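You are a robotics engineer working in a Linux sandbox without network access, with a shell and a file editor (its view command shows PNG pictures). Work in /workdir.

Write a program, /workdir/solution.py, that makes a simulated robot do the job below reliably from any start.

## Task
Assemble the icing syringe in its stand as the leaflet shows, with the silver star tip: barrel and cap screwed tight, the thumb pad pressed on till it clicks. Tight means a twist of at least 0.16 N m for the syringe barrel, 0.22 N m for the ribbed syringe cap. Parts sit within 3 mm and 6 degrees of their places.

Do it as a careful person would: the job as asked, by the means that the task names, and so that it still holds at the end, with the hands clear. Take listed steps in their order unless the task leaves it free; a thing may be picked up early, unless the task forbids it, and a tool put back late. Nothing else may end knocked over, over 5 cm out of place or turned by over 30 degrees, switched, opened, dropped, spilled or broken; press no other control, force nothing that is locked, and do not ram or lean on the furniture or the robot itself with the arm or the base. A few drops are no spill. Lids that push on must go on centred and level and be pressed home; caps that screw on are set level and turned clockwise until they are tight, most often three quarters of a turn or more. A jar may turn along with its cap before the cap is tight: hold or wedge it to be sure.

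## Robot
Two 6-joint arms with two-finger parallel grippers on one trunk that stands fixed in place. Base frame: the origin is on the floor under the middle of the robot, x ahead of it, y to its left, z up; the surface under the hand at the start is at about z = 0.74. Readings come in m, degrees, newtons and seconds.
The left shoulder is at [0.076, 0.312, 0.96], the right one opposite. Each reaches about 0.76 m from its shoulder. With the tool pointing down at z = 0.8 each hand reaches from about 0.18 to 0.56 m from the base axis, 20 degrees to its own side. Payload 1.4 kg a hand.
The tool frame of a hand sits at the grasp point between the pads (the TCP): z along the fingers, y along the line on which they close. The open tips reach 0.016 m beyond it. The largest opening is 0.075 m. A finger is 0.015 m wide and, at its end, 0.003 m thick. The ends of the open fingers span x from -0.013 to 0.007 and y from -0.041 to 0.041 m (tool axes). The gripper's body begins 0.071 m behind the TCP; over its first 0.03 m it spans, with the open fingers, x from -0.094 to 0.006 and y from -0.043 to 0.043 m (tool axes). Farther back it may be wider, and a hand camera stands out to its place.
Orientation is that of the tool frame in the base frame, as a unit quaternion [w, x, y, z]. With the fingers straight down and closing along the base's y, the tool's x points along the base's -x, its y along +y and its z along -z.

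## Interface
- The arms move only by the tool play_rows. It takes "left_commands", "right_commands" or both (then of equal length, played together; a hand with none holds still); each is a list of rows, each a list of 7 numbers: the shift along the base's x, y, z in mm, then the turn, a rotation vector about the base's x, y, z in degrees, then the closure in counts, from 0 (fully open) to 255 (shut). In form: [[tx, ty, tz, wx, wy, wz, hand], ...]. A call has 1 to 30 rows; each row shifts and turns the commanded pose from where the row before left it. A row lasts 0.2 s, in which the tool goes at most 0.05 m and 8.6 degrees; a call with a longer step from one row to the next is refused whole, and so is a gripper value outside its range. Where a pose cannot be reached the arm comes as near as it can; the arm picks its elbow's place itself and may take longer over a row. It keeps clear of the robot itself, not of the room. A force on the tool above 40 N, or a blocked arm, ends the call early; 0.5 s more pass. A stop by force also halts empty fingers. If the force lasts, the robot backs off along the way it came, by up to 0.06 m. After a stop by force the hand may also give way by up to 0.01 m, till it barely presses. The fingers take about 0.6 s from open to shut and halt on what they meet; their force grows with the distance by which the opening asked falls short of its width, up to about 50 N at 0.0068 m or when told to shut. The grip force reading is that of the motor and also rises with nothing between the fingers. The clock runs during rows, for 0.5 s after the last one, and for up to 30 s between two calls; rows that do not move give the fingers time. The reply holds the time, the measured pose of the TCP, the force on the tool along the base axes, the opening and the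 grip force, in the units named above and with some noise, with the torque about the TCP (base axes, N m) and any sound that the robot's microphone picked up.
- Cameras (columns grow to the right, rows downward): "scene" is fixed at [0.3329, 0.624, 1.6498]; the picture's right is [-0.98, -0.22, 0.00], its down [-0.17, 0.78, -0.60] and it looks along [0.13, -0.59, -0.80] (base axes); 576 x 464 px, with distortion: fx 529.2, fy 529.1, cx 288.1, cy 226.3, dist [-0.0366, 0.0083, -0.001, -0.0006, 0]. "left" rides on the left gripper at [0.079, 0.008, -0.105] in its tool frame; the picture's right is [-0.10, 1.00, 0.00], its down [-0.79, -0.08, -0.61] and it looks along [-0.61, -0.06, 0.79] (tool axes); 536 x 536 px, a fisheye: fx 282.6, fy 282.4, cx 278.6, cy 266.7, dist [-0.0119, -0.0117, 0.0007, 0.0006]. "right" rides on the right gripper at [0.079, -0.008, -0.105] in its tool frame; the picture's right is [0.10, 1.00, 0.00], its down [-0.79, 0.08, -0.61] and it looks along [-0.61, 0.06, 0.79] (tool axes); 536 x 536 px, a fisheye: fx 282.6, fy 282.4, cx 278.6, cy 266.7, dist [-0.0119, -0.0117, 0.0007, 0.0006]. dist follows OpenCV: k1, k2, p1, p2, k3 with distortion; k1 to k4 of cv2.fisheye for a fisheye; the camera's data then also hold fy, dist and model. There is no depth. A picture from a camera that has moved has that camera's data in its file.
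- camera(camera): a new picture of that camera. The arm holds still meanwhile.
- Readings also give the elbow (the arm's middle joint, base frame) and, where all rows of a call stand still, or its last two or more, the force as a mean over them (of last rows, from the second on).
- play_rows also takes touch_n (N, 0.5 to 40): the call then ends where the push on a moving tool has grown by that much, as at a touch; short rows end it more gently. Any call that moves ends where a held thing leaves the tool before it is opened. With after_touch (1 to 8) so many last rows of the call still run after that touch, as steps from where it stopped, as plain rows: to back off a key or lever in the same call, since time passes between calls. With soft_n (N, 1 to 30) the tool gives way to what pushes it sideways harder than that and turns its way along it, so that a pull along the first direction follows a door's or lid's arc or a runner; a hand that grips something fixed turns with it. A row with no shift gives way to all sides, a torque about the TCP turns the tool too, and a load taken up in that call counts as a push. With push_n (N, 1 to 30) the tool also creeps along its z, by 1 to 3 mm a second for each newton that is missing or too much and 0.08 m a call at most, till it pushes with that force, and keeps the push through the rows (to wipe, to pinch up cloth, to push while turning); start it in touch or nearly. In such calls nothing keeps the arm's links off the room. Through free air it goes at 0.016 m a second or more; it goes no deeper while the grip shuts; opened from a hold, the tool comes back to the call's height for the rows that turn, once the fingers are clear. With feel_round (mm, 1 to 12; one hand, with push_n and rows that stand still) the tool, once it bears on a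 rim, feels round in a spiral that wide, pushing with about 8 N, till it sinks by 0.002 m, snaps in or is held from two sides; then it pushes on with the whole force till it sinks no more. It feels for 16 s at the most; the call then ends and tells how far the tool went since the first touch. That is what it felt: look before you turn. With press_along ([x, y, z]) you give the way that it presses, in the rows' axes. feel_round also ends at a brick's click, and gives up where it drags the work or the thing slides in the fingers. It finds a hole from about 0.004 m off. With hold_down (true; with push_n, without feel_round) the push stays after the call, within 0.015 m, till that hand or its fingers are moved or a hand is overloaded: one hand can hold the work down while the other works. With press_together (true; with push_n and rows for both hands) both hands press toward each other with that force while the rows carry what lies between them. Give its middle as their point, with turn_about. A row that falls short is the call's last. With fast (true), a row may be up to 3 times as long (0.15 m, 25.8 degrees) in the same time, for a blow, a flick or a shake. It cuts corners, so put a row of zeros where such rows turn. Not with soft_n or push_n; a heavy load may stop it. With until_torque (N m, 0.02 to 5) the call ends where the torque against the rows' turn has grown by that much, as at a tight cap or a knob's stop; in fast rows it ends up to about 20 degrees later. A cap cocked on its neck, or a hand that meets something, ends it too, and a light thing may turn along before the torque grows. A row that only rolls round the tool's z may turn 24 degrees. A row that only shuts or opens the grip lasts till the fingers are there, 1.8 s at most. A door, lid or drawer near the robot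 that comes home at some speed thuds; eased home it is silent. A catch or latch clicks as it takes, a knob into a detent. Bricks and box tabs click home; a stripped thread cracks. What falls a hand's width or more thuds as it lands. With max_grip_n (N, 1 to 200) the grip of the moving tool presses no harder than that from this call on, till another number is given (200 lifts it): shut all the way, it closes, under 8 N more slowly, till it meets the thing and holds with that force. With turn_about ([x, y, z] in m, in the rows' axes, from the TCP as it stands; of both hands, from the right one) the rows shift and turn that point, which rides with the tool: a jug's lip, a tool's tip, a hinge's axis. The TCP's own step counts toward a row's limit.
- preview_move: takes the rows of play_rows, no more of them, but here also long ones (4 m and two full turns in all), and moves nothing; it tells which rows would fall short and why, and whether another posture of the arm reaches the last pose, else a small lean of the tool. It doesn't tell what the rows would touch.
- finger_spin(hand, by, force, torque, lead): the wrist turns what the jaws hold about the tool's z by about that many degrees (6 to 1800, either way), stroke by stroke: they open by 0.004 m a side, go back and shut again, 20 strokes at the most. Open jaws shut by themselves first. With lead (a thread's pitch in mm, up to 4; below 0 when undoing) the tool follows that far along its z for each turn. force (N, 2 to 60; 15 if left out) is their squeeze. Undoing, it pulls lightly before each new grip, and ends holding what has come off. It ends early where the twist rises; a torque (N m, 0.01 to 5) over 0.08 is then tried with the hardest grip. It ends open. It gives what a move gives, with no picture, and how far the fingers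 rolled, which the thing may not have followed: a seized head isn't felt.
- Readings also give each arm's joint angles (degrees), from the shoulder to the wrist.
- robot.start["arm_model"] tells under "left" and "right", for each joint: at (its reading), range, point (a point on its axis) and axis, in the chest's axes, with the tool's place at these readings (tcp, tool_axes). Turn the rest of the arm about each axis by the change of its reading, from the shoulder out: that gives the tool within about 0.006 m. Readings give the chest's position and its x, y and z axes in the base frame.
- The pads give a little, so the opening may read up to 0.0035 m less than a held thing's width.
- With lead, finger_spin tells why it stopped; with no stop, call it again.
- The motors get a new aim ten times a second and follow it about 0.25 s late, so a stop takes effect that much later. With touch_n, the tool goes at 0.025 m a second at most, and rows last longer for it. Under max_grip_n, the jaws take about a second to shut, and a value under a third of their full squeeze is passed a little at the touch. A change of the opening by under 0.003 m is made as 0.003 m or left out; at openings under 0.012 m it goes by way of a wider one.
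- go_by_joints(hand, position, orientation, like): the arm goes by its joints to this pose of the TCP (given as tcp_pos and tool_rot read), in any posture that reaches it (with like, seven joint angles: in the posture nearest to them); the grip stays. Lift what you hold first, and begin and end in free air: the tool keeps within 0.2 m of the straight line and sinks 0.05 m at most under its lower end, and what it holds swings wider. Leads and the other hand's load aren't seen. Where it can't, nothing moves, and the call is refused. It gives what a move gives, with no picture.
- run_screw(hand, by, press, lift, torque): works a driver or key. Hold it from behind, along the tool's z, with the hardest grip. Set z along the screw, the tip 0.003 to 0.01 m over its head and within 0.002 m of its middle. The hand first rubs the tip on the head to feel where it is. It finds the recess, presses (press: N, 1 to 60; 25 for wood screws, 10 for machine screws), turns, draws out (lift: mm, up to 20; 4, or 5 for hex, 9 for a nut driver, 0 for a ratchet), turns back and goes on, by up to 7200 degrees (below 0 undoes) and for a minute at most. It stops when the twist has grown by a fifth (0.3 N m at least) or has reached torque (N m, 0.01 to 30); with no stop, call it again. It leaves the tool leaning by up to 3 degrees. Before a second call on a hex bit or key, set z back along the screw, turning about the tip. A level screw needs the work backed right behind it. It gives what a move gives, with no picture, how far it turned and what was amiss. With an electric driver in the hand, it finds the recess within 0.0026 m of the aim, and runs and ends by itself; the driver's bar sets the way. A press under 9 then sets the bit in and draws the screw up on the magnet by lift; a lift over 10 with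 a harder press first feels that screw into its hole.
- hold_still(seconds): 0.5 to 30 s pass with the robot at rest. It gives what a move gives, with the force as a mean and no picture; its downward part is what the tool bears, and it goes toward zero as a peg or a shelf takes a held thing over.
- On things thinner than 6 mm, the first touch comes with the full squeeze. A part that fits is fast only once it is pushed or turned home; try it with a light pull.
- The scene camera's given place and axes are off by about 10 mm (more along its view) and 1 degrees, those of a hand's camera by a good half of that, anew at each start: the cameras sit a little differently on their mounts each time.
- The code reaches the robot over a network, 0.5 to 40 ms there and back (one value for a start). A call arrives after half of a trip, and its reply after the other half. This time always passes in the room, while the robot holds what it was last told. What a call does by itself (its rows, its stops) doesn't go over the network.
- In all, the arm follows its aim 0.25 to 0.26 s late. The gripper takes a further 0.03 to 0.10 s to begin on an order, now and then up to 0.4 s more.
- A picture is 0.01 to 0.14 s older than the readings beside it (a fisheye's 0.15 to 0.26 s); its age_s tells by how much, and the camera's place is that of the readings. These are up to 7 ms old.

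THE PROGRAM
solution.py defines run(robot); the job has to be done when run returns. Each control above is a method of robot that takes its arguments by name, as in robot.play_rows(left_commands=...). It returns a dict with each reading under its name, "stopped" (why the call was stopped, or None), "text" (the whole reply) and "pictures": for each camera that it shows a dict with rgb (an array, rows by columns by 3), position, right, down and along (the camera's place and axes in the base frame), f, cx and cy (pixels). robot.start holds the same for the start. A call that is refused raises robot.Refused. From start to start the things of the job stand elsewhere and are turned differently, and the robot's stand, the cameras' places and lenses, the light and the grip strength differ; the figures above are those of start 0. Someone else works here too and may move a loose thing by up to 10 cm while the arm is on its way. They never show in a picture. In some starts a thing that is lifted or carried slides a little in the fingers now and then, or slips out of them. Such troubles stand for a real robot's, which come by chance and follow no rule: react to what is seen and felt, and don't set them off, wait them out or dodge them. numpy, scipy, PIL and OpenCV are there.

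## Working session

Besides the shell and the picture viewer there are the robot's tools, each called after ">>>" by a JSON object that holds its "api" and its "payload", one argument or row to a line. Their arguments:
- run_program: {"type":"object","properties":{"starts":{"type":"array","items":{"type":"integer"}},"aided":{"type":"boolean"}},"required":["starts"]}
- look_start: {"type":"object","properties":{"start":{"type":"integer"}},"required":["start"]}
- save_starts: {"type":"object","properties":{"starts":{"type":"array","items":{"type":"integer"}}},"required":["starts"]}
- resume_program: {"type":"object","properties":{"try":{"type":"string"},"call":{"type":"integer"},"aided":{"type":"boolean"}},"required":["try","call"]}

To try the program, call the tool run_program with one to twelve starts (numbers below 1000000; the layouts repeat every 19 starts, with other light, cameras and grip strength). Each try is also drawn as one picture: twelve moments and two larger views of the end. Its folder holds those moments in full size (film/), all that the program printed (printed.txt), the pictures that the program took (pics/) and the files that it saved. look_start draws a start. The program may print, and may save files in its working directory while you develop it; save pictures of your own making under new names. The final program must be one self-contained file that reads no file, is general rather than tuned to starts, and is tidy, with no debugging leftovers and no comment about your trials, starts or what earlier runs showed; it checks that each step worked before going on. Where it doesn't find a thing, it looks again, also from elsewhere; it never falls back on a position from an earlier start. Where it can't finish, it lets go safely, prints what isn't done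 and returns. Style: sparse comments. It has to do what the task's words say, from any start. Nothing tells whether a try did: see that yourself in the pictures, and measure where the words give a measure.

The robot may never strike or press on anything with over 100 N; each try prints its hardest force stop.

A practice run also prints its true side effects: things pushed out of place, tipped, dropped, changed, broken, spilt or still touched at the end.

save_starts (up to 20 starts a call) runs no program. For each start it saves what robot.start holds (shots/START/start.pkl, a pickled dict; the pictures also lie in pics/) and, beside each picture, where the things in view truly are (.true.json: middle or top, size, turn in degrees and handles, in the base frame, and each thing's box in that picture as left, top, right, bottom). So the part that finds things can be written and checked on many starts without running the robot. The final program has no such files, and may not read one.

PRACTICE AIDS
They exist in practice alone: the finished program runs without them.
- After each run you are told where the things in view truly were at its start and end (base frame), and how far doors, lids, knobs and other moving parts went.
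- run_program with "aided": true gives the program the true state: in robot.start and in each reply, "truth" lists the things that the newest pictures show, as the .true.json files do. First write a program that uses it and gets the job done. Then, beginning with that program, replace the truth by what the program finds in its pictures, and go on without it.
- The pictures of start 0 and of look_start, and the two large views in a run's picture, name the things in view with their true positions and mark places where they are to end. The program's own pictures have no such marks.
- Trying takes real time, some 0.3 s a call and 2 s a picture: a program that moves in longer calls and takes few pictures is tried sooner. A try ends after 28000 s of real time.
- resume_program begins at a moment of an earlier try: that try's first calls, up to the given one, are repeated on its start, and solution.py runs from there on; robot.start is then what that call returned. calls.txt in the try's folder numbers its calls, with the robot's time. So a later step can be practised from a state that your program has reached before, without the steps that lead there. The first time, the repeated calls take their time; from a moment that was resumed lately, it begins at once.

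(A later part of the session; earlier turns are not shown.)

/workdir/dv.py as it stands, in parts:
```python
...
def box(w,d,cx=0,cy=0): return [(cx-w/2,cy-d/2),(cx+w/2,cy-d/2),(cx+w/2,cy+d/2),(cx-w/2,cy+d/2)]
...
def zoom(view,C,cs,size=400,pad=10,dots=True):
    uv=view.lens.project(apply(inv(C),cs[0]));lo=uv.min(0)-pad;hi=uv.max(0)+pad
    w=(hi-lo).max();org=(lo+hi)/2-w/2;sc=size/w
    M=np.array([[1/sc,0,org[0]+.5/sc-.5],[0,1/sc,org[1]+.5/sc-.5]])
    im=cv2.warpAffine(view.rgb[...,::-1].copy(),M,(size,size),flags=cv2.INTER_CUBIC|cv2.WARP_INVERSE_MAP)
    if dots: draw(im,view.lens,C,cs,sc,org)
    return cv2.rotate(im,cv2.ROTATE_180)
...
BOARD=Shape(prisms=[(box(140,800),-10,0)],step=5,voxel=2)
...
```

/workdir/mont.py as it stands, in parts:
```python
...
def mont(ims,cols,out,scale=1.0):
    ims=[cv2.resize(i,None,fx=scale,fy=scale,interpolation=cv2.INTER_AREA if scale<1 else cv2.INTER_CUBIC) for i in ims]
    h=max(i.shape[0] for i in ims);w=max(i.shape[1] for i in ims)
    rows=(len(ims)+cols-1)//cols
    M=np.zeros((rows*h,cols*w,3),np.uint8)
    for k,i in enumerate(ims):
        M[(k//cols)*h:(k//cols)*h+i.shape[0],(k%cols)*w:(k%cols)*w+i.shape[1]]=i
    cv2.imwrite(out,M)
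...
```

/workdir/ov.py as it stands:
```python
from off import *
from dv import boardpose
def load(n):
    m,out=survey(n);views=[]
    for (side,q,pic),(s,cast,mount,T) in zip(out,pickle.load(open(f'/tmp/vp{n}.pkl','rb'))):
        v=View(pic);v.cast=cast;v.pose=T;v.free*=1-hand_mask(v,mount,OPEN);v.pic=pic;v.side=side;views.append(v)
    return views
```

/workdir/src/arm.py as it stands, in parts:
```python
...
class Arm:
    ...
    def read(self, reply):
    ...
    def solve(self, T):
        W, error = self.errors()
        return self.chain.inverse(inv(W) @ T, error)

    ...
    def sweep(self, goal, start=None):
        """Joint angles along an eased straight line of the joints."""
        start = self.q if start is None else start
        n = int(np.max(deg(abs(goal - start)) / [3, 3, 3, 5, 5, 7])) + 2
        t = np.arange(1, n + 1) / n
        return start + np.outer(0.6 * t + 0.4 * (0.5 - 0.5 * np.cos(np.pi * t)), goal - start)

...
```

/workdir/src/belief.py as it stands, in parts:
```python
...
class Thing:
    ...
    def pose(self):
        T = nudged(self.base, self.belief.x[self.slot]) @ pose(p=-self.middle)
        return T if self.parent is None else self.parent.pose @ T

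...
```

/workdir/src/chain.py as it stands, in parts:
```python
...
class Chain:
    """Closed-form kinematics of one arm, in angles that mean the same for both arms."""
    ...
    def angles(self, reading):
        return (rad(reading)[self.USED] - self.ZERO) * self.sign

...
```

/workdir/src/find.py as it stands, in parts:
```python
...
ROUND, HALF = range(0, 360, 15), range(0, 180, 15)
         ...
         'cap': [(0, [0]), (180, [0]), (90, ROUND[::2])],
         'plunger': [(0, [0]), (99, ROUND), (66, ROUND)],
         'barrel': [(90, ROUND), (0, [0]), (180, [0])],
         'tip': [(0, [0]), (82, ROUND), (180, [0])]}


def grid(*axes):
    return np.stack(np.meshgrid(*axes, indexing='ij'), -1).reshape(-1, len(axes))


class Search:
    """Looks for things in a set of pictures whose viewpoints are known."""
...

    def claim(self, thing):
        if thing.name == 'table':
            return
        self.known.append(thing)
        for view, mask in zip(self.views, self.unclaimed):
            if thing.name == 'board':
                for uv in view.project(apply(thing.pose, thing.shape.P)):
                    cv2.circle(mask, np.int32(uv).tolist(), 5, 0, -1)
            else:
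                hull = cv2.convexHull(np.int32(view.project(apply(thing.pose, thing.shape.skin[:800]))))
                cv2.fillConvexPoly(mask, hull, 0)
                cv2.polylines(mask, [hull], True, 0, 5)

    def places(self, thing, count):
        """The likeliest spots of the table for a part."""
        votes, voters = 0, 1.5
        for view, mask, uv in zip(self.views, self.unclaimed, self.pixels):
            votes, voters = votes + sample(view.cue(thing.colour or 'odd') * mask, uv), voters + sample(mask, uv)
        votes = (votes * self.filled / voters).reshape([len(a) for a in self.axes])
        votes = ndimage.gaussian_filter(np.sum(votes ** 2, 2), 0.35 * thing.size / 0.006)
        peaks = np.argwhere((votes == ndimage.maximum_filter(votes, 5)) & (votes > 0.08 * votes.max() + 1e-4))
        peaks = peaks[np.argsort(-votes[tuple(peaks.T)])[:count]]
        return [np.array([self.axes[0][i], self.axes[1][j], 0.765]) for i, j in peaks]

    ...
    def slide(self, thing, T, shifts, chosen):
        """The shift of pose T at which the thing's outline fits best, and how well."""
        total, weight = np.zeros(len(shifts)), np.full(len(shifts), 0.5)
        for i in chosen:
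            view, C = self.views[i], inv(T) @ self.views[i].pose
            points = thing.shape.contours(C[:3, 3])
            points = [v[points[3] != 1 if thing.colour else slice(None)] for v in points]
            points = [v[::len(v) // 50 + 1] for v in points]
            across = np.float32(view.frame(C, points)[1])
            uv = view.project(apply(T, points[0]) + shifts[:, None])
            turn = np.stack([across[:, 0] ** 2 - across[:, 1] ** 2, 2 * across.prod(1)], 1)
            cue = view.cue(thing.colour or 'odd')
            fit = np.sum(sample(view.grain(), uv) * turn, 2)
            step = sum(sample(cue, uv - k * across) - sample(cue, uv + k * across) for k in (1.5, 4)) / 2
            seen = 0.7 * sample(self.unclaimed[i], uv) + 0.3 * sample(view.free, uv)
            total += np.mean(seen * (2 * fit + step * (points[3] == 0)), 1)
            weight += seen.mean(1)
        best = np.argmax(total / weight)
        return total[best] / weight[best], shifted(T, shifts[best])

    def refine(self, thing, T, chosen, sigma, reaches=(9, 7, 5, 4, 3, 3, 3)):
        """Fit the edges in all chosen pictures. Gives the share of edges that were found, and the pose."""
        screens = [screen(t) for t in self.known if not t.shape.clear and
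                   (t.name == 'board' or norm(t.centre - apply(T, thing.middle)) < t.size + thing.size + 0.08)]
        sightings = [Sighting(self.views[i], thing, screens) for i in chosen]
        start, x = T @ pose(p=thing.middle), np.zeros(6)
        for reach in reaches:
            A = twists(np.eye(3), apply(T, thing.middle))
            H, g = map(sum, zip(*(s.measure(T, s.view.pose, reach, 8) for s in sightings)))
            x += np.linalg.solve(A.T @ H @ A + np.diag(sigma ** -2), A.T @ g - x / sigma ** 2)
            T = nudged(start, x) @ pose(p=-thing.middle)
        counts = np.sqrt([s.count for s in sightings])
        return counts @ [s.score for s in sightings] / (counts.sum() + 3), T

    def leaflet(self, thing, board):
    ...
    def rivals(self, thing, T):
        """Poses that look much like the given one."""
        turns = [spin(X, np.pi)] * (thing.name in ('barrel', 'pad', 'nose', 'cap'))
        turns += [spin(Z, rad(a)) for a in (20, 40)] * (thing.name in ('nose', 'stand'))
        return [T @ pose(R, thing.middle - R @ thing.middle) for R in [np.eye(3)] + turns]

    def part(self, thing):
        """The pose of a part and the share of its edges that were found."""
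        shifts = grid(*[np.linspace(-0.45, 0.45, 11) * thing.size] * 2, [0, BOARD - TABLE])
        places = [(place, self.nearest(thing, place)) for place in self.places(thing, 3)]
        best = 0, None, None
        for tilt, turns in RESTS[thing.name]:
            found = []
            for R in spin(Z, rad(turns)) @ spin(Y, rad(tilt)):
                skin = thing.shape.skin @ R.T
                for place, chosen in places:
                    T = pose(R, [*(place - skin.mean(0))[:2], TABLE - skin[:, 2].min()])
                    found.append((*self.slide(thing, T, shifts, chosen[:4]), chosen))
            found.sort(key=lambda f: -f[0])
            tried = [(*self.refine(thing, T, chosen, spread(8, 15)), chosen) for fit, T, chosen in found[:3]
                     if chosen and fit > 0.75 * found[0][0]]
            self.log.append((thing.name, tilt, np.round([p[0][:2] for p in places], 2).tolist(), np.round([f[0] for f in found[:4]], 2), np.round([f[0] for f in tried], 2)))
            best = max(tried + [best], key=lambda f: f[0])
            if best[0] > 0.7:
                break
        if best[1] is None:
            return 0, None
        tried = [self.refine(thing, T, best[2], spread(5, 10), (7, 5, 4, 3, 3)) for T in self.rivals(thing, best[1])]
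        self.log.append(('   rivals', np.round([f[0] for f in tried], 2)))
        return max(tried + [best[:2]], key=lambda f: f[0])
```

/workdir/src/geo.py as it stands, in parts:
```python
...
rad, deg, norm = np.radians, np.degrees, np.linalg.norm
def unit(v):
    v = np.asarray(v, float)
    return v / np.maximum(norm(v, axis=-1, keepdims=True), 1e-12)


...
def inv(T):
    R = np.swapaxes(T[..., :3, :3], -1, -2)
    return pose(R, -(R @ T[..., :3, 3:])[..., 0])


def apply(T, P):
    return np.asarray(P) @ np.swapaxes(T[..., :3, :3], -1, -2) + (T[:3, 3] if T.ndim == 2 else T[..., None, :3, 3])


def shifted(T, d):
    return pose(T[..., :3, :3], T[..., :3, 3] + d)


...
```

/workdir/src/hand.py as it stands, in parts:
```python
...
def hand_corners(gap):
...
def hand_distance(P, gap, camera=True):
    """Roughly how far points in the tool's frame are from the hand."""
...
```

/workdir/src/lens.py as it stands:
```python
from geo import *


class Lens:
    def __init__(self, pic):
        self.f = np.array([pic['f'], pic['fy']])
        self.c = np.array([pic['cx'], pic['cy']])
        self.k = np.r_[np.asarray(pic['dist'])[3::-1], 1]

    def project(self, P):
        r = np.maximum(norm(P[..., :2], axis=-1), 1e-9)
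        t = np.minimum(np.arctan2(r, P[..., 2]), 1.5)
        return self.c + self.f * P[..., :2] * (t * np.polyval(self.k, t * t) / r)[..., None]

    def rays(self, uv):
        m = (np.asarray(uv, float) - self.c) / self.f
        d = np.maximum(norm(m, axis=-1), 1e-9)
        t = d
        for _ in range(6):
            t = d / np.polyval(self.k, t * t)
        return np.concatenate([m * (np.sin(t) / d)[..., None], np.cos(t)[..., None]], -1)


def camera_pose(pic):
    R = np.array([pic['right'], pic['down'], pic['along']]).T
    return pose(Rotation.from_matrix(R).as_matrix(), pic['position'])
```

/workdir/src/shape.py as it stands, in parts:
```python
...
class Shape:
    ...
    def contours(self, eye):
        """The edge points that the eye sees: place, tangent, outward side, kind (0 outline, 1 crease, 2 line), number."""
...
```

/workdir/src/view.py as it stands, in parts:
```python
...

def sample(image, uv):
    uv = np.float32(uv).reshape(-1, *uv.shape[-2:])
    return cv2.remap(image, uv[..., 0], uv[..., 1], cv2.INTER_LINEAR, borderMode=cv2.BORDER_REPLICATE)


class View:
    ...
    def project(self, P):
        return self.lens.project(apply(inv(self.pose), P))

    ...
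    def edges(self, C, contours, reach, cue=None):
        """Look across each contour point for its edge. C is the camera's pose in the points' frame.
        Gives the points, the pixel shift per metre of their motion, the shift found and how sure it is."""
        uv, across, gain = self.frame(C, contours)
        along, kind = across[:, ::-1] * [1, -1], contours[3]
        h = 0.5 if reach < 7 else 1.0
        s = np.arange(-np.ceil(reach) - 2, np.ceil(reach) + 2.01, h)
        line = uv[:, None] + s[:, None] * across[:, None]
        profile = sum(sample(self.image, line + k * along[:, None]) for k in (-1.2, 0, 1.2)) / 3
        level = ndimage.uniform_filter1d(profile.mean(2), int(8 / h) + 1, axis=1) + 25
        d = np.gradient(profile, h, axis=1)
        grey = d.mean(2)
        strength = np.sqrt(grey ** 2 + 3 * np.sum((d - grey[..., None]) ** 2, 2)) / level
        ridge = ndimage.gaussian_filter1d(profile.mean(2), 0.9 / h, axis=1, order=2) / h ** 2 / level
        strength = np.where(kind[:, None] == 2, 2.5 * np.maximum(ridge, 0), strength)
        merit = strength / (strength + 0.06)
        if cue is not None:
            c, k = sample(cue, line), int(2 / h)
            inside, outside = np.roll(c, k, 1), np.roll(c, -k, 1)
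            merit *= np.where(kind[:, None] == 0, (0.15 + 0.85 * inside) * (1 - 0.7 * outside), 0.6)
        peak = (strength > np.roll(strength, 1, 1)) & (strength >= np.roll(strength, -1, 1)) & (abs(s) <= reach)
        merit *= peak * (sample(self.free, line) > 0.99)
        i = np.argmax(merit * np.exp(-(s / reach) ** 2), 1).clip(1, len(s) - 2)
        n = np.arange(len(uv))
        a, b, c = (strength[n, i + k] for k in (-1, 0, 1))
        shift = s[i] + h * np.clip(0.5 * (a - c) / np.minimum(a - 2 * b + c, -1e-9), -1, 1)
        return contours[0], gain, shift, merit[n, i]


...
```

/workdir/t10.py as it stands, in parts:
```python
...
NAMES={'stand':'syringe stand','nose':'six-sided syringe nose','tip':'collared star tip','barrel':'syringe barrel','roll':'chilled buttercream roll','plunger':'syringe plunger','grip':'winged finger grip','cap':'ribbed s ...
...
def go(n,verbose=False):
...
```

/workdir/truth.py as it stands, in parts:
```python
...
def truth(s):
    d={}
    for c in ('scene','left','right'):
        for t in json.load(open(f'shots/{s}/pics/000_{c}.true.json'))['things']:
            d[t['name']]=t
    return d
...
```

```bash
cd /workdir; export OMP_NUM_THREADS=1; cat >> t10.py <<'E'
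def show(V,th,idx):
    ims=[]
    for i in idx:
        v=V[i];im=v.rgb[...,::-1].copy()
        for k,t in th.items():
            if t.known and k not in('table',):
                P=t.shape.contours(apply(inv(t.pose),v.pose[:3,3]))[0]
                if len(P):
                    for u,w in v.project(apply(t.pose,P)): cv2.circle(im,(int(u+.5),int(w+.5)),0,(0,0,255) if k in('tip','barrel','plunger') else (0,255,0),-1)
        ims.append(cv2.rotate(im,cv2.ROTATE_180)[150:])
    return ims
E
cat > t11.py <<'E'
from t10 import *
ims=[]
for n,idx in((6,(2,3,7,8)),(7,(2,3,7,8)),(16,(2,3,7,8))):
    V,th=go(n,True);ims+=show(V,th,idx)
mont(ims,4,'v/a.png',.95)
E
python t11.py | grep -E "leaf|plunger|barrel|tip"
```

```text
 6 leaf 0.58  sta 0.66 1/0 gri 0.82 2/2 nos 0.72 1/1 pad 0.71 2/2 rol 0.85 1/1 cap 0.83 2/2 plu 0.29 534/69!! bar 0.66 1/1 tip 0.50 329/173!! 17s
    plunger 0 [[0.63, 0.33], [0.68, -0.7], [0.63, -0.7]] [ 0.16  0.06 -0.04] [0.16]
    plunger 99 [[0.63, 0.33], [0.68, -0.7], [0.63, -0.7]] [0.43 0.39 0.36 0.34] [0.25 0.23 0.23]
    plunger 66 [[0.63, 0.33], [0.68, -0.7], [0.63, -0.7]] [0.45 0.42 0.41 0.36] [0.29 0.21 0.24]
    barrel 90 [[0.63, 0.3], [0.66, -0.7], [0.84, -0.7]] [0.39 0.35 0.34 0.3 ] [0.66 0.37 0.52]
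    barrel 0 [[0.63, 0.3], [0.66, -0.7], [0.84, -0.7]] [0.05 0.04 0.04] [0.15 0.11 0.11]
    barrel 180 [[0.63, 0.3], [0.66, -0.7], [0.84, -0.7]] [0.1  0.1  0.05] [0.12 0.08]
    tip 0 [[0.68, -0.7], [0.64, -0.2], [0.84, -0.7]] [ 0.16  0.01 -0.07] [0.39]
    tip 82 [[0.68, -0.7], [0.64, -0.2], [0.84, -0.7]] [0.34 0.3  0.3  0.29] [0.41 0.42 0.38]
    tip 180 [[0.68, -0.7], [0.64, -0.2], [0.84, -0.7]] [ 0.64  0.02 -0.04] [0.48]
 7 leaf 0.57  sta 0.68 1/0 gri 0.81 1/0 nos 0.73 1/0 pad 0.80 1/2 rol 0.79 1/0 cap 0.84 1/2 plu 0.54 2/2 bar 0.25 588/2!! tip 0.63 846/83!! 18s
    plunger 0 [[0.47, 0.43], [0.62, -0.49], [0.57, -0.28]] [0.54 0.38 0.13] [0.37]
    plunger 99 [[0.47, 0.43], [0.62, -0.49], [0.57, -0.28]] [0.64 0.63 0.5  0.48] [0.35 0.44 0.29]
    plunger 66 [[0.47, 0.43], [0.62, -0.49], [0.57, -0.28]] [0.99 0.7  0.67 0.64] [0.54]
    barrel 90 [[0.47, 0.43], [0.62, -0.49], [0.6, -0.12]] [0.56 0.54 0.42 0.4 ] [0.25 0.22]
    barrel 0 [[0.47, 0.43], [0.62, -0.49], [0.6, -0.12]] [0.38 0.27 0.13] [0.16]
    barrel 180 [[0.47, 0.43], [0.62, -0.49], [0.6, -0.12]] [0.28 0.24 0.14] [0.19 0.17]
    tip 0 [[0.47, 0.43], [0.62, -0.5], [0.55, -0.6]] [ 0.17  0.14 -0.  ] [0.35 0.41]
    tip 82 [[0.47, 0.43], [0.62, -0.5], [0.55, -0.6]] [0.64 0.57 0.47 0.44] [0.62 0.59]
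    tip 180 [[0.47, 0.43], [0.62, -0.5], [0.55, -0.6]] [ 0.51  0.13 -0.04] [0.41]
16 leaf 0.52  sta 0.59 2/1 gri 0.83 6/1!! nos 0.74 1/0 pad 0.79 3/0 rol 0.83 1/0 cap 0.81 4/2!! plu 0.57 793/99!! bar 0.68 1/0 tip 0.45 280/86!! 16s
    plunger 0 [[0.58, 0.36], [0.6, 0.31], [0.66, -0.65]] [ 0.38  0.05 -0.04] [0.35]
    plunger 99 [[0.58, 0.36], [0.6, 0.31], [0.66, -0.65]] [0.64 0.47 0.41 0.4 ] [0.56]
    plunger 66 [[0.58, 0.36], [0.6, 0.31], [0.66, -0.65]] [0.48 0.47 0.44 0.44] [0.5  0.28 0.29]
    barrel 90 [[0.58, 0.35], [0.64, -0.65], [0.62, -0.22]] [0.48 0.43 0.4  0.38] [0.2  0.23 0.68]
    barrel 0 [[0.58, 0.35], [0.64, -0.65], [0.62, -0.22]] [0.34 0.09 0.04] [0.14]
    barrel 180 [[0.58, 0.35], [0.64, -0.65], [0.62, -0.22]] [0.28 0.12 0.08] [0.12]
    tip 0 [[0.62, -0.21], [0.64, -0.65], [0.58, 0.15]] [0.24 0.14 0.01] [0.36]
    tip 82 [[0.62, -0.21], [0.64, -0.65], [0.58, 0.15]] [0.55 0.43 0.41 0.41] [0.44 0.36]
    tip 180 [[0.62, -0.21], [0.64, -0.65], [0.58, 0.15]] [ 0.54  0.44 -0.06] [0.44 0.34]
```

View /workdir/v/a.png

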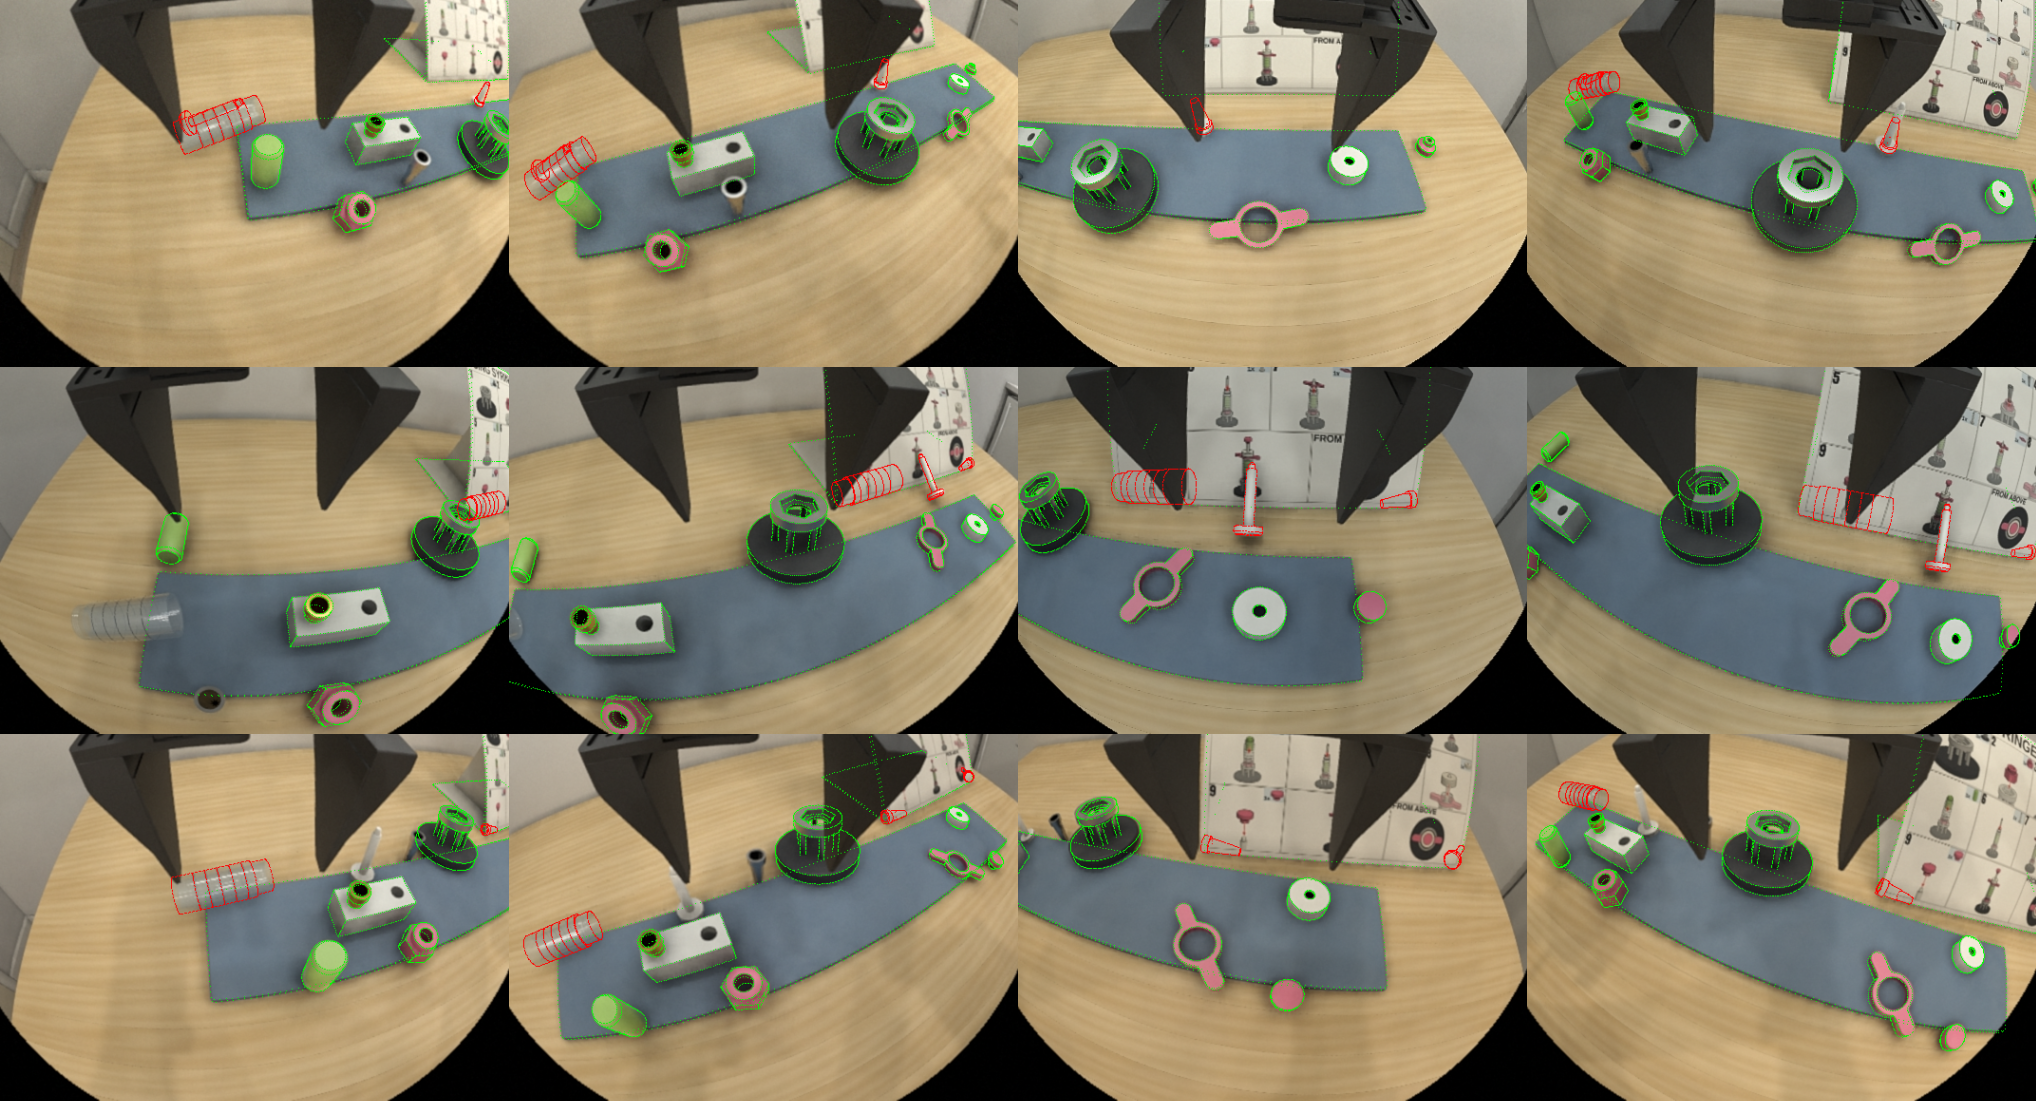

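```bash
cd /workdir; export OMP_NUM_THREADS=1; python - <<'E'
p='src/find.py';s=open(p).read()
a=s.index("    def claim(");b=s.index("    def places(")
s=s[:a]+'''    def claim(self, thing):
        """Leave out of the search whatever a known thing accounts for."""
        self.known += [thing] * (thing.name != 'table')
        for view, mask in zip(self.views, self.unclaimed):
            uv = np.int32(view.project(apply(thing.pose, thing.shape.P)))
            if thing.name == 'table':
                d = view.lens.rays(np.dstack(np.indices(mask.shape)[::-1])[::4, ::4] + 1.5) @ view.pose[:3, :3].T
                P = view.pose[:3, 3] + d * (TABLE - view.pose[2, 3]) / np.minimum(d[..., 2:], -1e-3)
                on = np.all(abs(P - thing.centre)[..., :2] < np.ptp(thing.shape.box, axis=0)[:2] / 2 - 0.02, -1)
                mask *= cv2.resize(np.float32(on), mask.shape[::-1])
            elif thing.name == 'board':
                for point in uv.tolist():
                    cv2.circle(mask, point, 5, 0, -1)
            else:
                cv2.fillConvexPoly(mask, cv2.convexHull(uv), 0)
                cv2.polylines(mask, [cv2.convexHull(uv)], True, 0, 11 if thing.name == 'leaflet' else 5)

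'''+s[b:]
s=s.replace("total += np.mean(seen * (2 * fit + step * (points[3] == 0)), 1)","total += seen * fit @ np.full(len(turn), 2 / len(turn)) + seen * step @ (points[3] == 0) / (sum(points[3] == 0) + 1)")
s=s.replace("""         'plunger': [(0, [0]), (99, ROUND), (66, ROUND)],
         'barrel': [(90, ROUND), (0, [0]), (180, [0])],
""","""         'barrel': [(90, ROUND), (0, [0]), (180, [0])],
         'plunger': [(0, [0]), (99, ROUND), (66, ROUND)],
""")
s=s.replace("if best[0] > 0.7:","if best[0] > 0.6:")
open(p,'w').write(s)
E
python t10.py 0 1 2 3 4 5 6 7 8 9 > /tmp/a.txt & python t10.py 10 11 12 13 14 15 16 17 18 > /tmp/b.txt; wait; cat /tmp/a.txt /tmp/b.txt
```

```text
 0 leaf 0.56  sta 0.68 1/0 gri 0.85 1/0 nos 0.76 0/0 pad 0.77 2/2 rol 0.81 1/0 cap 0.83 2/3 bar 0.64 0/0 plu 0.74 1/1 tip 0.68 1/1 12s
 1 leaf 0.56  sta 0.64 1/0 gri 0.81 2/0 nos 0.68 1/1 pad 0.79 1/1 rol 0.82 1/1 cap 0.83 2/2 bar 0.63 1/0 plu 0.73 2/0 tip 0.64 0/1 12s
 2 leaf 0.60  sta 0.69 1/0 gri 0.83 4/0 nos 0.74 1/1 pad 0.79 1/1 rol 0.78 1/0 cap 0.79 1/1 bar 0.47 14/0!! plu 0.72 3/0 tip 0.65 1/0 13s
 3 leaf 0.52  sta 0.66 1/0 gri 0.80 2/0 nos 0.71 1/0 pad 0.81 1/1 rol 0.82 1/0 cap 0.83 2/2 bar 0.68 1/0 plu 0.61 3/1 tip 0.62 0/1 11s
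 4 leaf 0.55  sta 0.67 1/0 gri 0.80 3/0 nos 0.75 1/1 pad 0.79 1/4 rol 0.85 1/0 cap 0.79 2/2 bar 0.75 2/0 plu 0.72 2/0 tip 0.61 33/81!! 12s
 5 leaf 0.58  sta 0.66 1/1 gri 0.83 2/0 nos 0.73 1/1 pad 0.82 0/1 rol 0.81 1/1 cap 0.82 2/2 bar 0.65 1/1 plu 0.73 2/0 tip 0.79 1/1 13s
 6 leaf 0.58  sta 0.66 1/0 gri 0.82 2/2 nos 0.72 1/1 pad 0.71 2/1 rol 0.85 1/1 cap 0.83 2/2 bar 0.66 1/1 plu 0.66 2/0 tip 0.58 1/1 14s
 7 leaf 0.57  sta 0.68 1/0 gri 0.81 1/0 nos 0.73 1/0 pad 0.80 1/2 rol 0.79 1/0 cap 0.84 1/2 bar 0.64 2/0 plu 0.54 2/2 tip 0.56 1/1 15s
 8 leaf 0.58  sta 0.65 1/0 gri 0.80 3/1 nos 0.69 1/0 pad 0.87 1/0 rol 0.81 1/1 cap 0.79 2/2 bar 0.63 1/0 plu 0.62 2/1 tip 0.69 1/0 11s
 9 leaf 0.56  sta 0.66 1/0 gri 0.76 1/1 nos 0.75 2/1 pad 0.84 1/1 rol 0.64 1/2 cap 0.81 1/1 bar 0.65 1/0 plu 0.69 1/0 tip 0.70 0/1 13s
10 leaf 0.61  sta 0.66 0/0 gri 0.85 3/0 nos 0.75 1/0 pad 0.70 2/1 rol 0.79 1/1 cap 0.82 1/1 bar 0.59 1/0 plu 0.77 1/0 tip 0.52 1/1 14s
11 leaf 0.54  sta 0.70 1/0 gri 0.78 1/1 nos 0.76 1/1 pad 0.83 2/2 rol 0.77 1/1 cap 0.81 2/2 bar 0.67 1/0 plu 0.63 2/0 tip 0.65 1/0 12s
12 leaf 0.57  sta 0.62 1/0 gri 0.76 3/0 nos 0.70 0/1 pad 0.77 1/0 rol 0.75 1/1 cap 0.82 2/2 bar 0.61 1/0 plu 0.68 3/1 tip 0.59 2/1 13s
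13 leaf 0.54  sta 0.63 1/0 gri 0.81 1/1 nos 0.70 1/0 pad 0.75 1/1 rol 0.81 1/1 cap 0.82 2/1 bar 0.55 1/0 plu 0.78 0/0 tip 0.54 4/3 13s
14 leaf 0.56  sta 0.66 1/0 gri 0.81 2/0 nos 0.70 1/0 pad 0.80 0/1 rol 0.75 1/1 cap 0.84 1/2 bar 0.60 1/0 plu 0.71 2/1 tip 0.63 1/1 15s
15 leaf 0.56  sta 0.66 1/0 gri 0.80 2/0 nos 0.75 1/1 pad 0.75 1/0 rol 0.77 2/0 cap 0.83 2/2 bar 0.63 0/0 plu 0.72 2/0 tip 0.64 1/1 14s
16 leaf 0.52  sta 0.59 2/1 gri 0.83 6/1!! nos 0.74 1/0 pad 0.79 3/0 rol 0.83 1/0 cap 0.81 4/2!! bar 0.68 1/0 plu 0.72 1/0 tip 0.50 26/89!! 12s
17 leaf 0.52  sta 0.64 1/0 gri 0.80 2/1 nos 0.72 1/1 pad 0.79 1/2 rol 0.78 1/0 cap 0.78 2/2 bar 0.57 3/1 plu 0.69 1/0 tip 0.65 1/0 11s
18 leaf 0.49  sta 0.63 1/0 gri 0.76 3/1 nos 0.61 1/0 pad 0.75 1/1 rol 0.78 1/1 cap 0.81 2/2 bar 0.60 1/0 plu 0.69 3/0 tip 0.56 1/0 14s
```

```bash
cd /workdir; export OMP_NUM_THREADS=1; cat > t11.py <<'E'
from t10 import *
from dv import zoom
ims=[]
for n in(4,16,10,13):
    V,th=go(n,True);t=th['tip'];c=np.array(truth(n)[NAMES['tip']]['centre'])
    V=sorted([v for v in V if sample(v.free,v.project(c[None]))[0,0]>.5],key=lambda v:norm(v.pose[:3,3]-c))[:6]
    for v in V:
        C=inv(t.pose)@v.pose;ims.append(zoom(v,C,t.shape.contours(C[:3,3]),260,14))
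mont(ims,6,'v/a.png')
E
python t11.py | grep -A1 -E "leaf|tip"|grep -v stand
```

```text
 4 leaf 0.55  sta 0.67 1/0 gri 0.80 3/0 nos 0.75 1/1 pad 0.79 1/4 rol 0.85 1/0 cap 0.79 2/2 bar 0.75 2/0 plu 0.72 2/0 tip 0.61 33/81!! 14s
--
    tip 0 [[0.57, 0.13]] [0.98] [0.57]
    tip 82 [[0.57, 0.13]] [0.23 0.22 0.22 0.2 ] [0.36 0.58 0.45]
    tip 180 [[0.57, 0.13]] [0.46] [0.44]
       rivals [0.61]
16 leaf 0.52  sta 0.59 2/1 gri 0.83 6/1!! nos 0.74 1/0 pad 0.79 3/0 rol 0.83 1/0 cap 0.81 4/2!! bar 0.68 1/0 plu 0.72 1/0 tip 0.50 26/89!! 15s
--
    tip 0 [[0.6, 0.05]] [1.] [0.4]
    tip 82 [[0.6, 0.05]] [0.63 0.54 0.47 0.42] [0.4  0.47]
    tip 180 [[0.6, 0.05]] [0.68] [0.33]
       rivals [0.5]
10 leaf 0.61  sta 0.66 0/0 gri 0.85 3/0 nos 0.75 1/0 pad 0.70 2/1 rol 0.79 1/1 cap 0.82 1/1 bar 0.59 1/0 plu 0.77 1/0 tip 0.52 1/1 15s
--
    tip 0 [[0.61, 0.21]] [0.85] [0.52]
    tip 82 [[0.61, 0.21]] [0.28 0.27 0.24 0.21] [0.32 0.32 0.41]
    tip 180 [[0.61, 0.21]] [0.34] [0.51]
       rivals [0.52]
13 leaf 0.54  sta 0.63 1/0 gri 0.81 1/1 nos 0.70 1/0 pad 0.75 1/1 rol 0.81 1/1 cap 0.82 2/1 bar 0.55 1/0 plu 0.78 0/0 tip 0.54 4/3 16s
--
    tip 0 [[0.63, 0.2]] [0.21] [0.34]
    tip 82 [[0.63, 0.2]] [1.1  1.01 0.85 0.59] [0.54 0.54 0.52]
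    tip 180 [[0.63, 0.2]] [0.31] [0.34]
       rivals [0.54]
```

View /workdir/v/a.png

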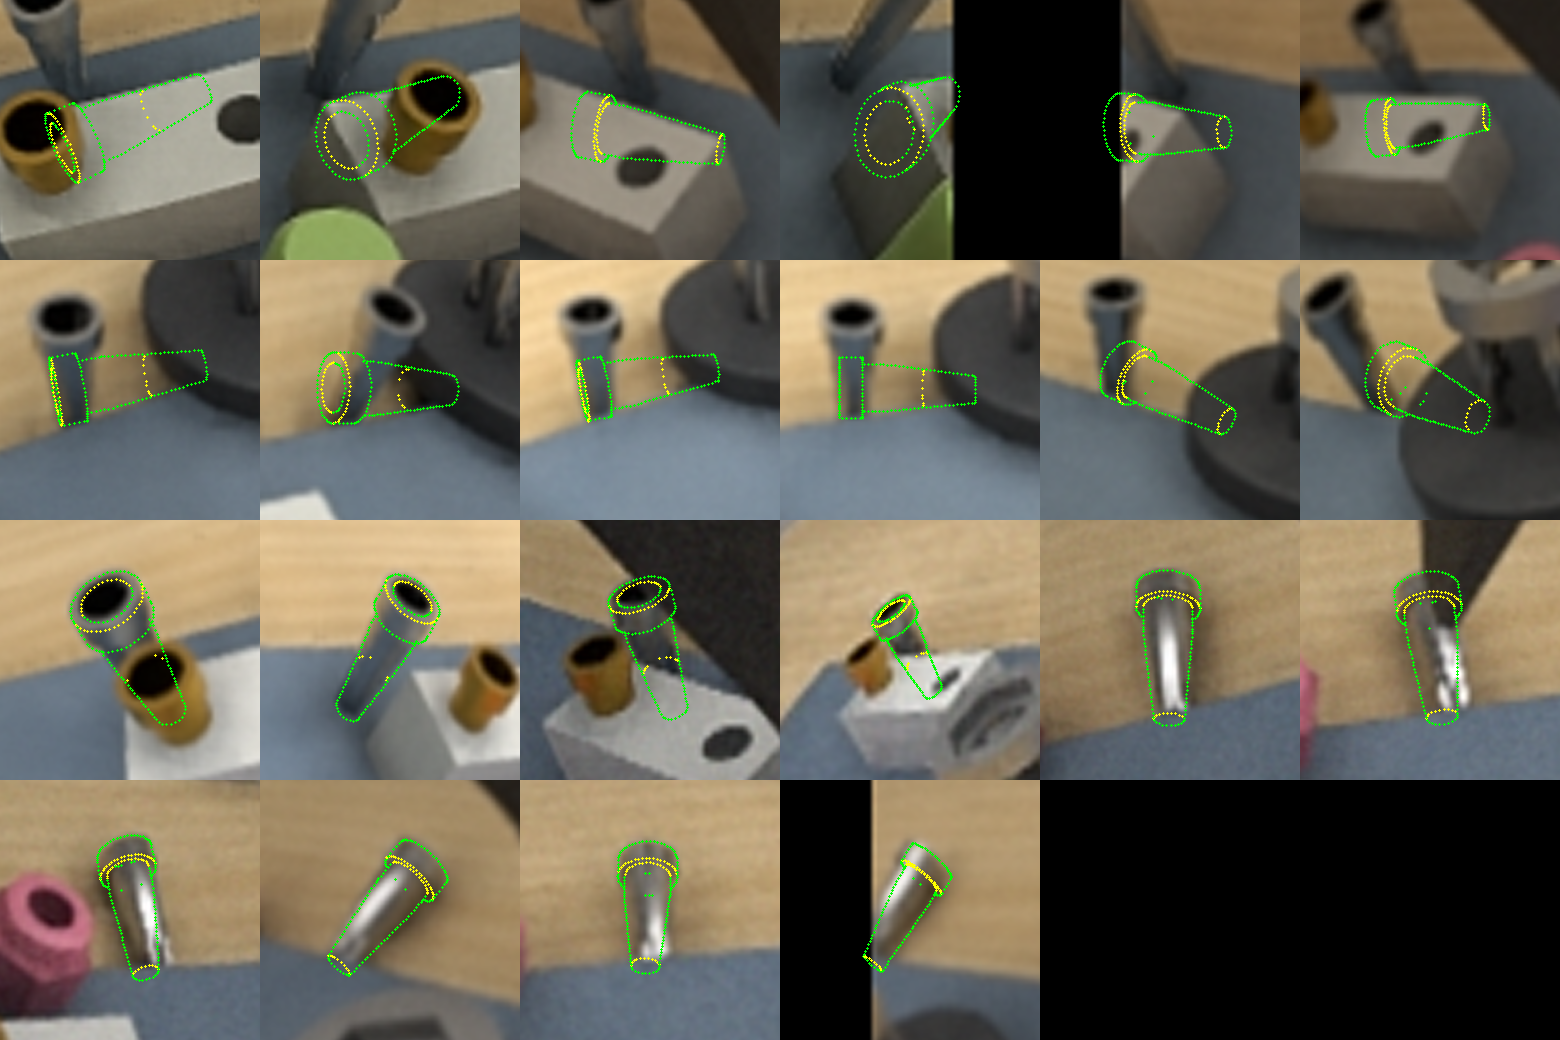

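```bash
cd /workdir; export OMP_NUM_THREADS=1; python - <<'E'
p='src/view.py';s=open(p).read()
a=s.index("        profile = sum(");b=s.index("        if cue is not None")
s=s[:a]+'''        left, middle, right = (sample(self.image, line + k * along[:, None]) @ TONES for k in (-1.2, 0, 1.2))
        profile = (left + middle + right) / 3
        level = ndimage.uniform_filter1d(profile[..., 0], int(8 / h) + 1, axis=1) + 25
        strength = np.sqrt(np.gradient(profile, h, axis=1) ** 2 @ np.ones(3, np.float32)) / level
        askew = np.sqrt((right - left) ** 2 @ np.ones(3, np.float32)) / 2.4 / level
        if np.any(kind == 2):
            ridge = ndimage.gaussian_filter1d(profile[..., 0], 0.9 / h, axis=1, order=2) / h ** 2 / level
            strength = np.where(kind[:, None] == 2, 2.5 * np.maximum(ridge, 0), strength)
        merit = strength / (strength + 0.06) / (1 + (2 * askew / (strength + 0.01)) ** 4)
'''+s[b:]
s=s.replace("\n\ndef sample(","\nTONES = np.float32([[1 / 3, 1.22, 0.71], [1 / 3, 0, -1.42], [1 / 3, -1.22, 0.71]])\n\n\ndef sample(",1)
open(p,'w').write(s)
p='src/find.py';s=open(p).read()
s=s.replace("""        return counts @ [s.score for s in sightings] / (counts.sum() + 3), T
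""","""        fit = self.slide(thing, T, np.zeros((1, 3)), chosen)[0]
        return counts @ [s.score for s in sightings] / (counts.sum() + 3) + 0.4 * fit, T
""")
s=s.replace("""        return [T @ pose(R, thing.middle - R @ thing.middle) for R in [np.eye(3)] + turns]
""","""        slips = (0, -0.014, 0.014) if thing.name == 'barrel' else (0,)
        return [T @ pose(R, thing.middle - R @ thing.middle + slip * Z) for R in [np.eye(3)] + turns for slip in slips]
""").replace("if best[0] > 0.6:","if best[0] > 0.85:")
open(p,'w').write(s)
E
python t10.py 0 1 2 3 4 5 6 7 8 9 > /tmp/a.txt & python t10.py 10 11 12 13 14 15 16 17 18 > /tmp/b.txt; wait; cat /tmp/a.txt /tmp/b.txt
```

```text
 0 leaf 0.98  sta 1.07 1/0 gri 1.46 2/0 nos 1.31 0/0 pad 1.27 2/2 rol 1.44 1/0 cap 1.53 1/3 bar 0.81 0/0 plu 1.24 1/1 tip 0.96 0/0 16s
 1 leaf 1.05  sta 0.97 1/0 gri 1.43 2/0 nos 0.99 1/1 pad 1.29 1/1 rol 1.37 1/1 cap 1.53 2/2 bar 0.86 1/0 plu 1.30 2/0 tip 0.92 1/1 13s
 2 leaf 1.04  sta 1.08 1/0 gri 1.51 4/0 nos 1.22 1/1 pad 1.38 1/1 rol 1.34 1/0 cap 1.33 1/1 bar 0.86 1/0 plu 1.27 3/0 tip 0.87 1/0 17s
 3 leaf 0.93  sta 1.06 1/0 gri 1.47 2/0 nos 1.18 1/1 pad 1.31 1/1 rol 1.43 1/0 cap 1.54 2/2 bar 0.88 1/0 plu 0.92 3/1 tip 0.94 0/1 16s
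 4 leaf 0.99  sta 1.05 1/0 gri 1.51 3/0 nos 1.32 1/1 pad 1.36 1/4 rol 1.52 1/0 cap 1.33 2/2 bar 0.95 2/0 plu 1.23 2/0 tip 0.89 1/3 15s
 5 leaf 1.02  sta 1.03 1/1 gri 1.50 2/0 nos 1.30 1/1 pad 1.48 0/1 rol 1.37 1/0 cap 1.40 2/2 bar 0.79 1/1 plu 1.26 2/0 tip 1.24 1/0 16s
 6 leaf 1.02  sta 1.03 1/0 gri 1.47 2/2 nos 1.23 1/0 pad 1.18 6/176!! rol 1.48 1/1 cap 1.48 2/2 bar 0.76 1/1 plu 0.97 2/0 tip 0.95 1/0 15s
 7 leaf 1.00  sta 1.03 1/0 gri 1.51 1/0 nos 1.24 1/0 pad 1.35 1/1 rol 1.36 1/0 cap 1.57 1/2 bar 0.90 2/0 plu 0.91 2/2 tip 0.91 1/2 17s
 8 leaf 1.04  sta 1.04 1/0 gri 1.48 3/1 nos 1.15 1/0 pad 1.62 1/1 rol 1.35 1/1 cap 1.34 2/2 bar 0.90 1/0 plu 1.16 2/1 tip 1.10 1/0 14s
 9 leaf 0.99  sta 1.07 1/0 gri 1.46 1/1 nos 1.26 2/1 pad 1.56 1/1 rol 1.06 1/2 cap 1.36 1/1 bar 0.84 1/0 plu 1.26 1/0 tip 1.07 1/1 14s
10 leaf 1.04  sta 1.04 0/0 gri 1.54 2/0 nos 1.24 1/0 pad 1.12 2/1 rol 1.37 1/1 cap 1.50 1/2 bar 0.87 1/0 plu 1.33 1/0 tip 0.78 1/3 16s
11 leaf 0.96  sta 1.09 1/0 gri 1.44 1/0 nos 1.35 1/1 pad 1.50 1/2 rol 1.30 1/1 cap 1.45 2/2 bar 0.84 1/0 plu 1.00 2/0 tip 0.82 1/0 18s
12 leaf 1.05  sta 0.99 1/0 gri 1.47 3/0 nos 1.23 0/1 pad 1.30 1/0 rol 1.20 1/1 cap 1.47 2/2 bar 0.80 1/0 plu 1.09 3/1 tip 1.03 0/1 19s
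13 leaf 1.02  sta 1.00 1/0 gri 1.47 1/1 nos 1.14 1/0 pad 1.25 1/1 rol 1.39 1/1 cap 1.50 2/2 bar 0.83 1/0 plu 1.30 0/0 tip 0.96 1/2 19s
14 leaf 1.02  sta 1.05 1/0 gri 1.50 2/0 nos 1.23 1/0 pad 1.31 0/1 rol 1.29 1/1 cap 1.54 1/2 bar 0.85 1/0 plu 1.31 2/1 tip 1.04 1/1 15s
15 leaf 0.99  sta 1.04 1/0 gri 1.47 2/0 nos 1.30 1/0 pad 1.25 1/0 rol 1.32 2/0 cap 1.39 2/2 bar 0.81 0/0 plu 1.14 2/0 tip 0.87 1/1 16s
16 leaf 0.92  sta 0.92 2/1 gri 1.50 6/1!! nos 1.35 1/0 pad 1.37 3/1 rol 1.50 1/0 cap 1.45 4/2!! bar 0.88 1/0 plu 1.12 1/1 tip 0.67 3/12!! 15s
17 leaf 0.96  sta 1.00 1/0 gri 1.45 2/1 nos 1.31 1/1 pad 1.40 1/2 rol 1.33 1/0 cap 1.32 2/2 bar 0.81 3/1 plu 1.21 1/0 tip 1.00 2/1 15s
18 leaf 0.91  sta 1.02 1/0 gri 1.47 3/1 nos 0.99 1/0 pad 1.22 1/1 rol 1.32 1/1 cap 1.51 2/2 bar 0.85 1/0 plu 1.20 2/0 tip 0.84 1/1 17s
```

```bash
cd /workdir; export OMP_NUM_THREADS=1
python - <<'E'
import sys,pickle
sys.path[:0]=['/workdir/src']
from chain import *
st=pickle.load(open('/workdir/shots/0/start.pkl','rb'))
c=Chain(st['arm_model']['right'],'right');print(deg(c.range),c.base)
print(deg(c.angles(st['right_joint angles'])))
E
cat > src/route.py <<'E'
from arm import *
from scipy.spatial import cKDTree


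class Stuck(Exception):
    """A step cannot be done, or did not work."""


def hand_skin(gap):
    t = np.linspace(0, 1, 6)[:, None, None]
    corners = hand_corners(gap)
    pieces = corners[:11], corners[11:22], corners[22:58:3], corners[58::4]
    return np.concatenate([corners] + [(P * t + np.roll(P, k, 0) * (1 - t))[1:-1].reshape(-1, 3) for P in pieces for k in (2, 4)])


def link_points(arm, q):
    joints = arm.links(q)[0]
    t = np.linspace(0, 1, 7)[:, None]
    return np.concatenate([joints[..., None, 2, :] * (1 - t) + joints[..., None, 3, :] * t, joints[..., None, 4, :]], -2)


class Room:
    """What one arm has to keep clear of."""

    def __init__(self, scene, arm, skip=(), partner=True):
        self.arm, self.board = arm, scene['board']
        things = [t for t in scene.things.values() if t.known and t.name not in ('table', 'board') and t is not arm.held
                  and t not in skip and (partner or t is not scene.other(arm).held)]
        clouds = [apply(t.pose, np.r_[t.shape.skin[:int(t.size * 8000)], t.shape.P[::4]]) for t in things]
        clouds.append(grid([0.12, 0.16], np.arange(-0.45, 0.46, 0.025), np.arange(0.74, 0.92, 0.025)))
        self.links = np.full((1, 3), 9.0)
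        if partner:
            other = scene.other(arm)
            clouds.append(apply(other.pose, hand_skin(other.gap)))
            self.links = link_points(other, other.q)
        self.cloud = np.concatenate(clouds)
        self.tree = cKDTree(self.cloud)

    def height(self, P):
        """How far the lowest of each set of points is from the board and the table."""
        beside = (abs(P - self.board.pose[:3, 3])[..., :2] - self.board.shape.box[1, :2]).max(-1)
        return np.minimum(P[..., 2] - TABLE, np.maximum(P[..., 2] - BOARD, beside - 0.002)).min(-1)

    def around(self, T, gap):
        """How far the hand at each pose is from other things."""
        middle = apply(T, np.array([[-0.02, 0, -0.07]]))[:, 0]
        cloud = self.cloud[cKDTree(middle).query(self.cloud, distance_upper_bound=0.19)[0] < 1]
        room = hand_distance(apply(inv(T), self.links), gap).min(1) - 0.05
        if len(cloud):
            room = np.minimum(room, hand_distance(apply(np.float32(inv(T)), np.float32(cloud)), gap).min(1))
        return np.minimum(room, 0.05)

    def clearance(self, q):
        """The least distance of the arm and its load from everything else."""
        arm, T, links = self.arm, self.arm.links(q)[2], link_points(self.arm, q)
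        rooms = [self.around(T, arm.gap), self.height(apply(T, hand_corners(arm.gap))), self.height(links) - 0.045,
                 self.tree.query(links, distance_upper_bound=0.1)[0].min(1) - 0.045,
                 norm(links[:, :, None] - self.links, axis=-1).min((1, 2)) - 0.11]
        if arm.held:
            P = apply(T @ inv(arm.pose) @ arm.held.pose, arm.held.shape.skin[:120])
            rooms += [self.height(P) - 0.002, self.tree.query(P, distance_upper_bound=0.05)[0].min(1) - 0.004]
        return np.min(rooms, 0)

    def route(self, goal):
        """Joint angles along a clear way to the goal."""
        arm, best = self.arm, (-1, None)
        ends = np.array([arm.q, goal])
        places, rooms = arm.links(ends)[2][:, :3, 3], 0.7 * self.clearance(ends) - 0.001
        for stops in self.detours(goal):
            stops = np.clip([*stops, goal], *(arm.chain.range + [[0.03], [-0.03]]))
            path = np.concatenate([arm.sweep(b, a) for a, b in zip([arm.q, *stops], stops)])
            fine = np.concatenate([path, (path[1:] + path[:-1]) / 2])
            away = norm(arm.links(fine)[2][:, None, :3, 3] - places, axis=2)
            spare = np.min(self.clearance(fine) - np.minimum(0.025, (rooms + 0.25 * away).min(1)))
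            best = max(best, (spare, path), key=lambda b: b[0])
            if spare > 0:
                break
        if best[0] < -0.008:
            raise Stuck('no clear way for the %s arm' % arm.side)
        return best[1]

    def detours(self, goal):
        arm = self.arm

        def above(q, rise):
            T = arm.links(q)[2]
            up, slack = arm.solve(shifted(T, rise * (Z + 0.3 * unit((arm.chain.base - T[:3, 3]) * [1, 1, 0]))))
            return up if slack > 0 else q + rise * np.array([0, -2.5, 0.5, 0, 0, 0])

        yield []
        for rise in (0.04, 0.08, 0.14, 0.2):
            first, last = above(arm.q, rise), above(goal, rise)
            yield from ([above((arm.q + goal) / 2, rise)], [first], [last], [first, last])
        chance = np.random.default_rng(0)
        for _ in range(80):
            rises, t = chance.uniform(0, 0.15, 3), chance.uniform(0, 1, 6)
            between = arm.q * t + goal * (1 - t) + chance.normal(0, [0.2, 0.2, 0.2, 0.3, 0.2, 0])
            yield [above(q, rise) for q, rise in zip((arm.q, between, goal), rises)]
E
python - <<'E'
for p in('/workdir/src/scene.py','/workdir/src/find.py'):
    s=open(p).read()
    s=s.replace("""def grid(*axes):
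    return np.stack(np.meshgrid(*axes, indexing='ij'), -1).reshape(-1, len(axes))


""","")
    open(p,'w').write(s)
open('/workdir/src/geo.py','a').write("""

def grid(*axes):
    return np.stack(np.meshgrid(*axes, indexing='ij'), -1).reshape(-1, len(axes))
""")
E
```

```text
[[-148.  -88.  -88. -178.  -88. -118.]
 [ 173.  118.   85.   -2.   88.  118.]] [ 0.06 -0.3   0.  ]
[-28.4   6.3  -0.5  -5.4  -0.4  27.7]
```

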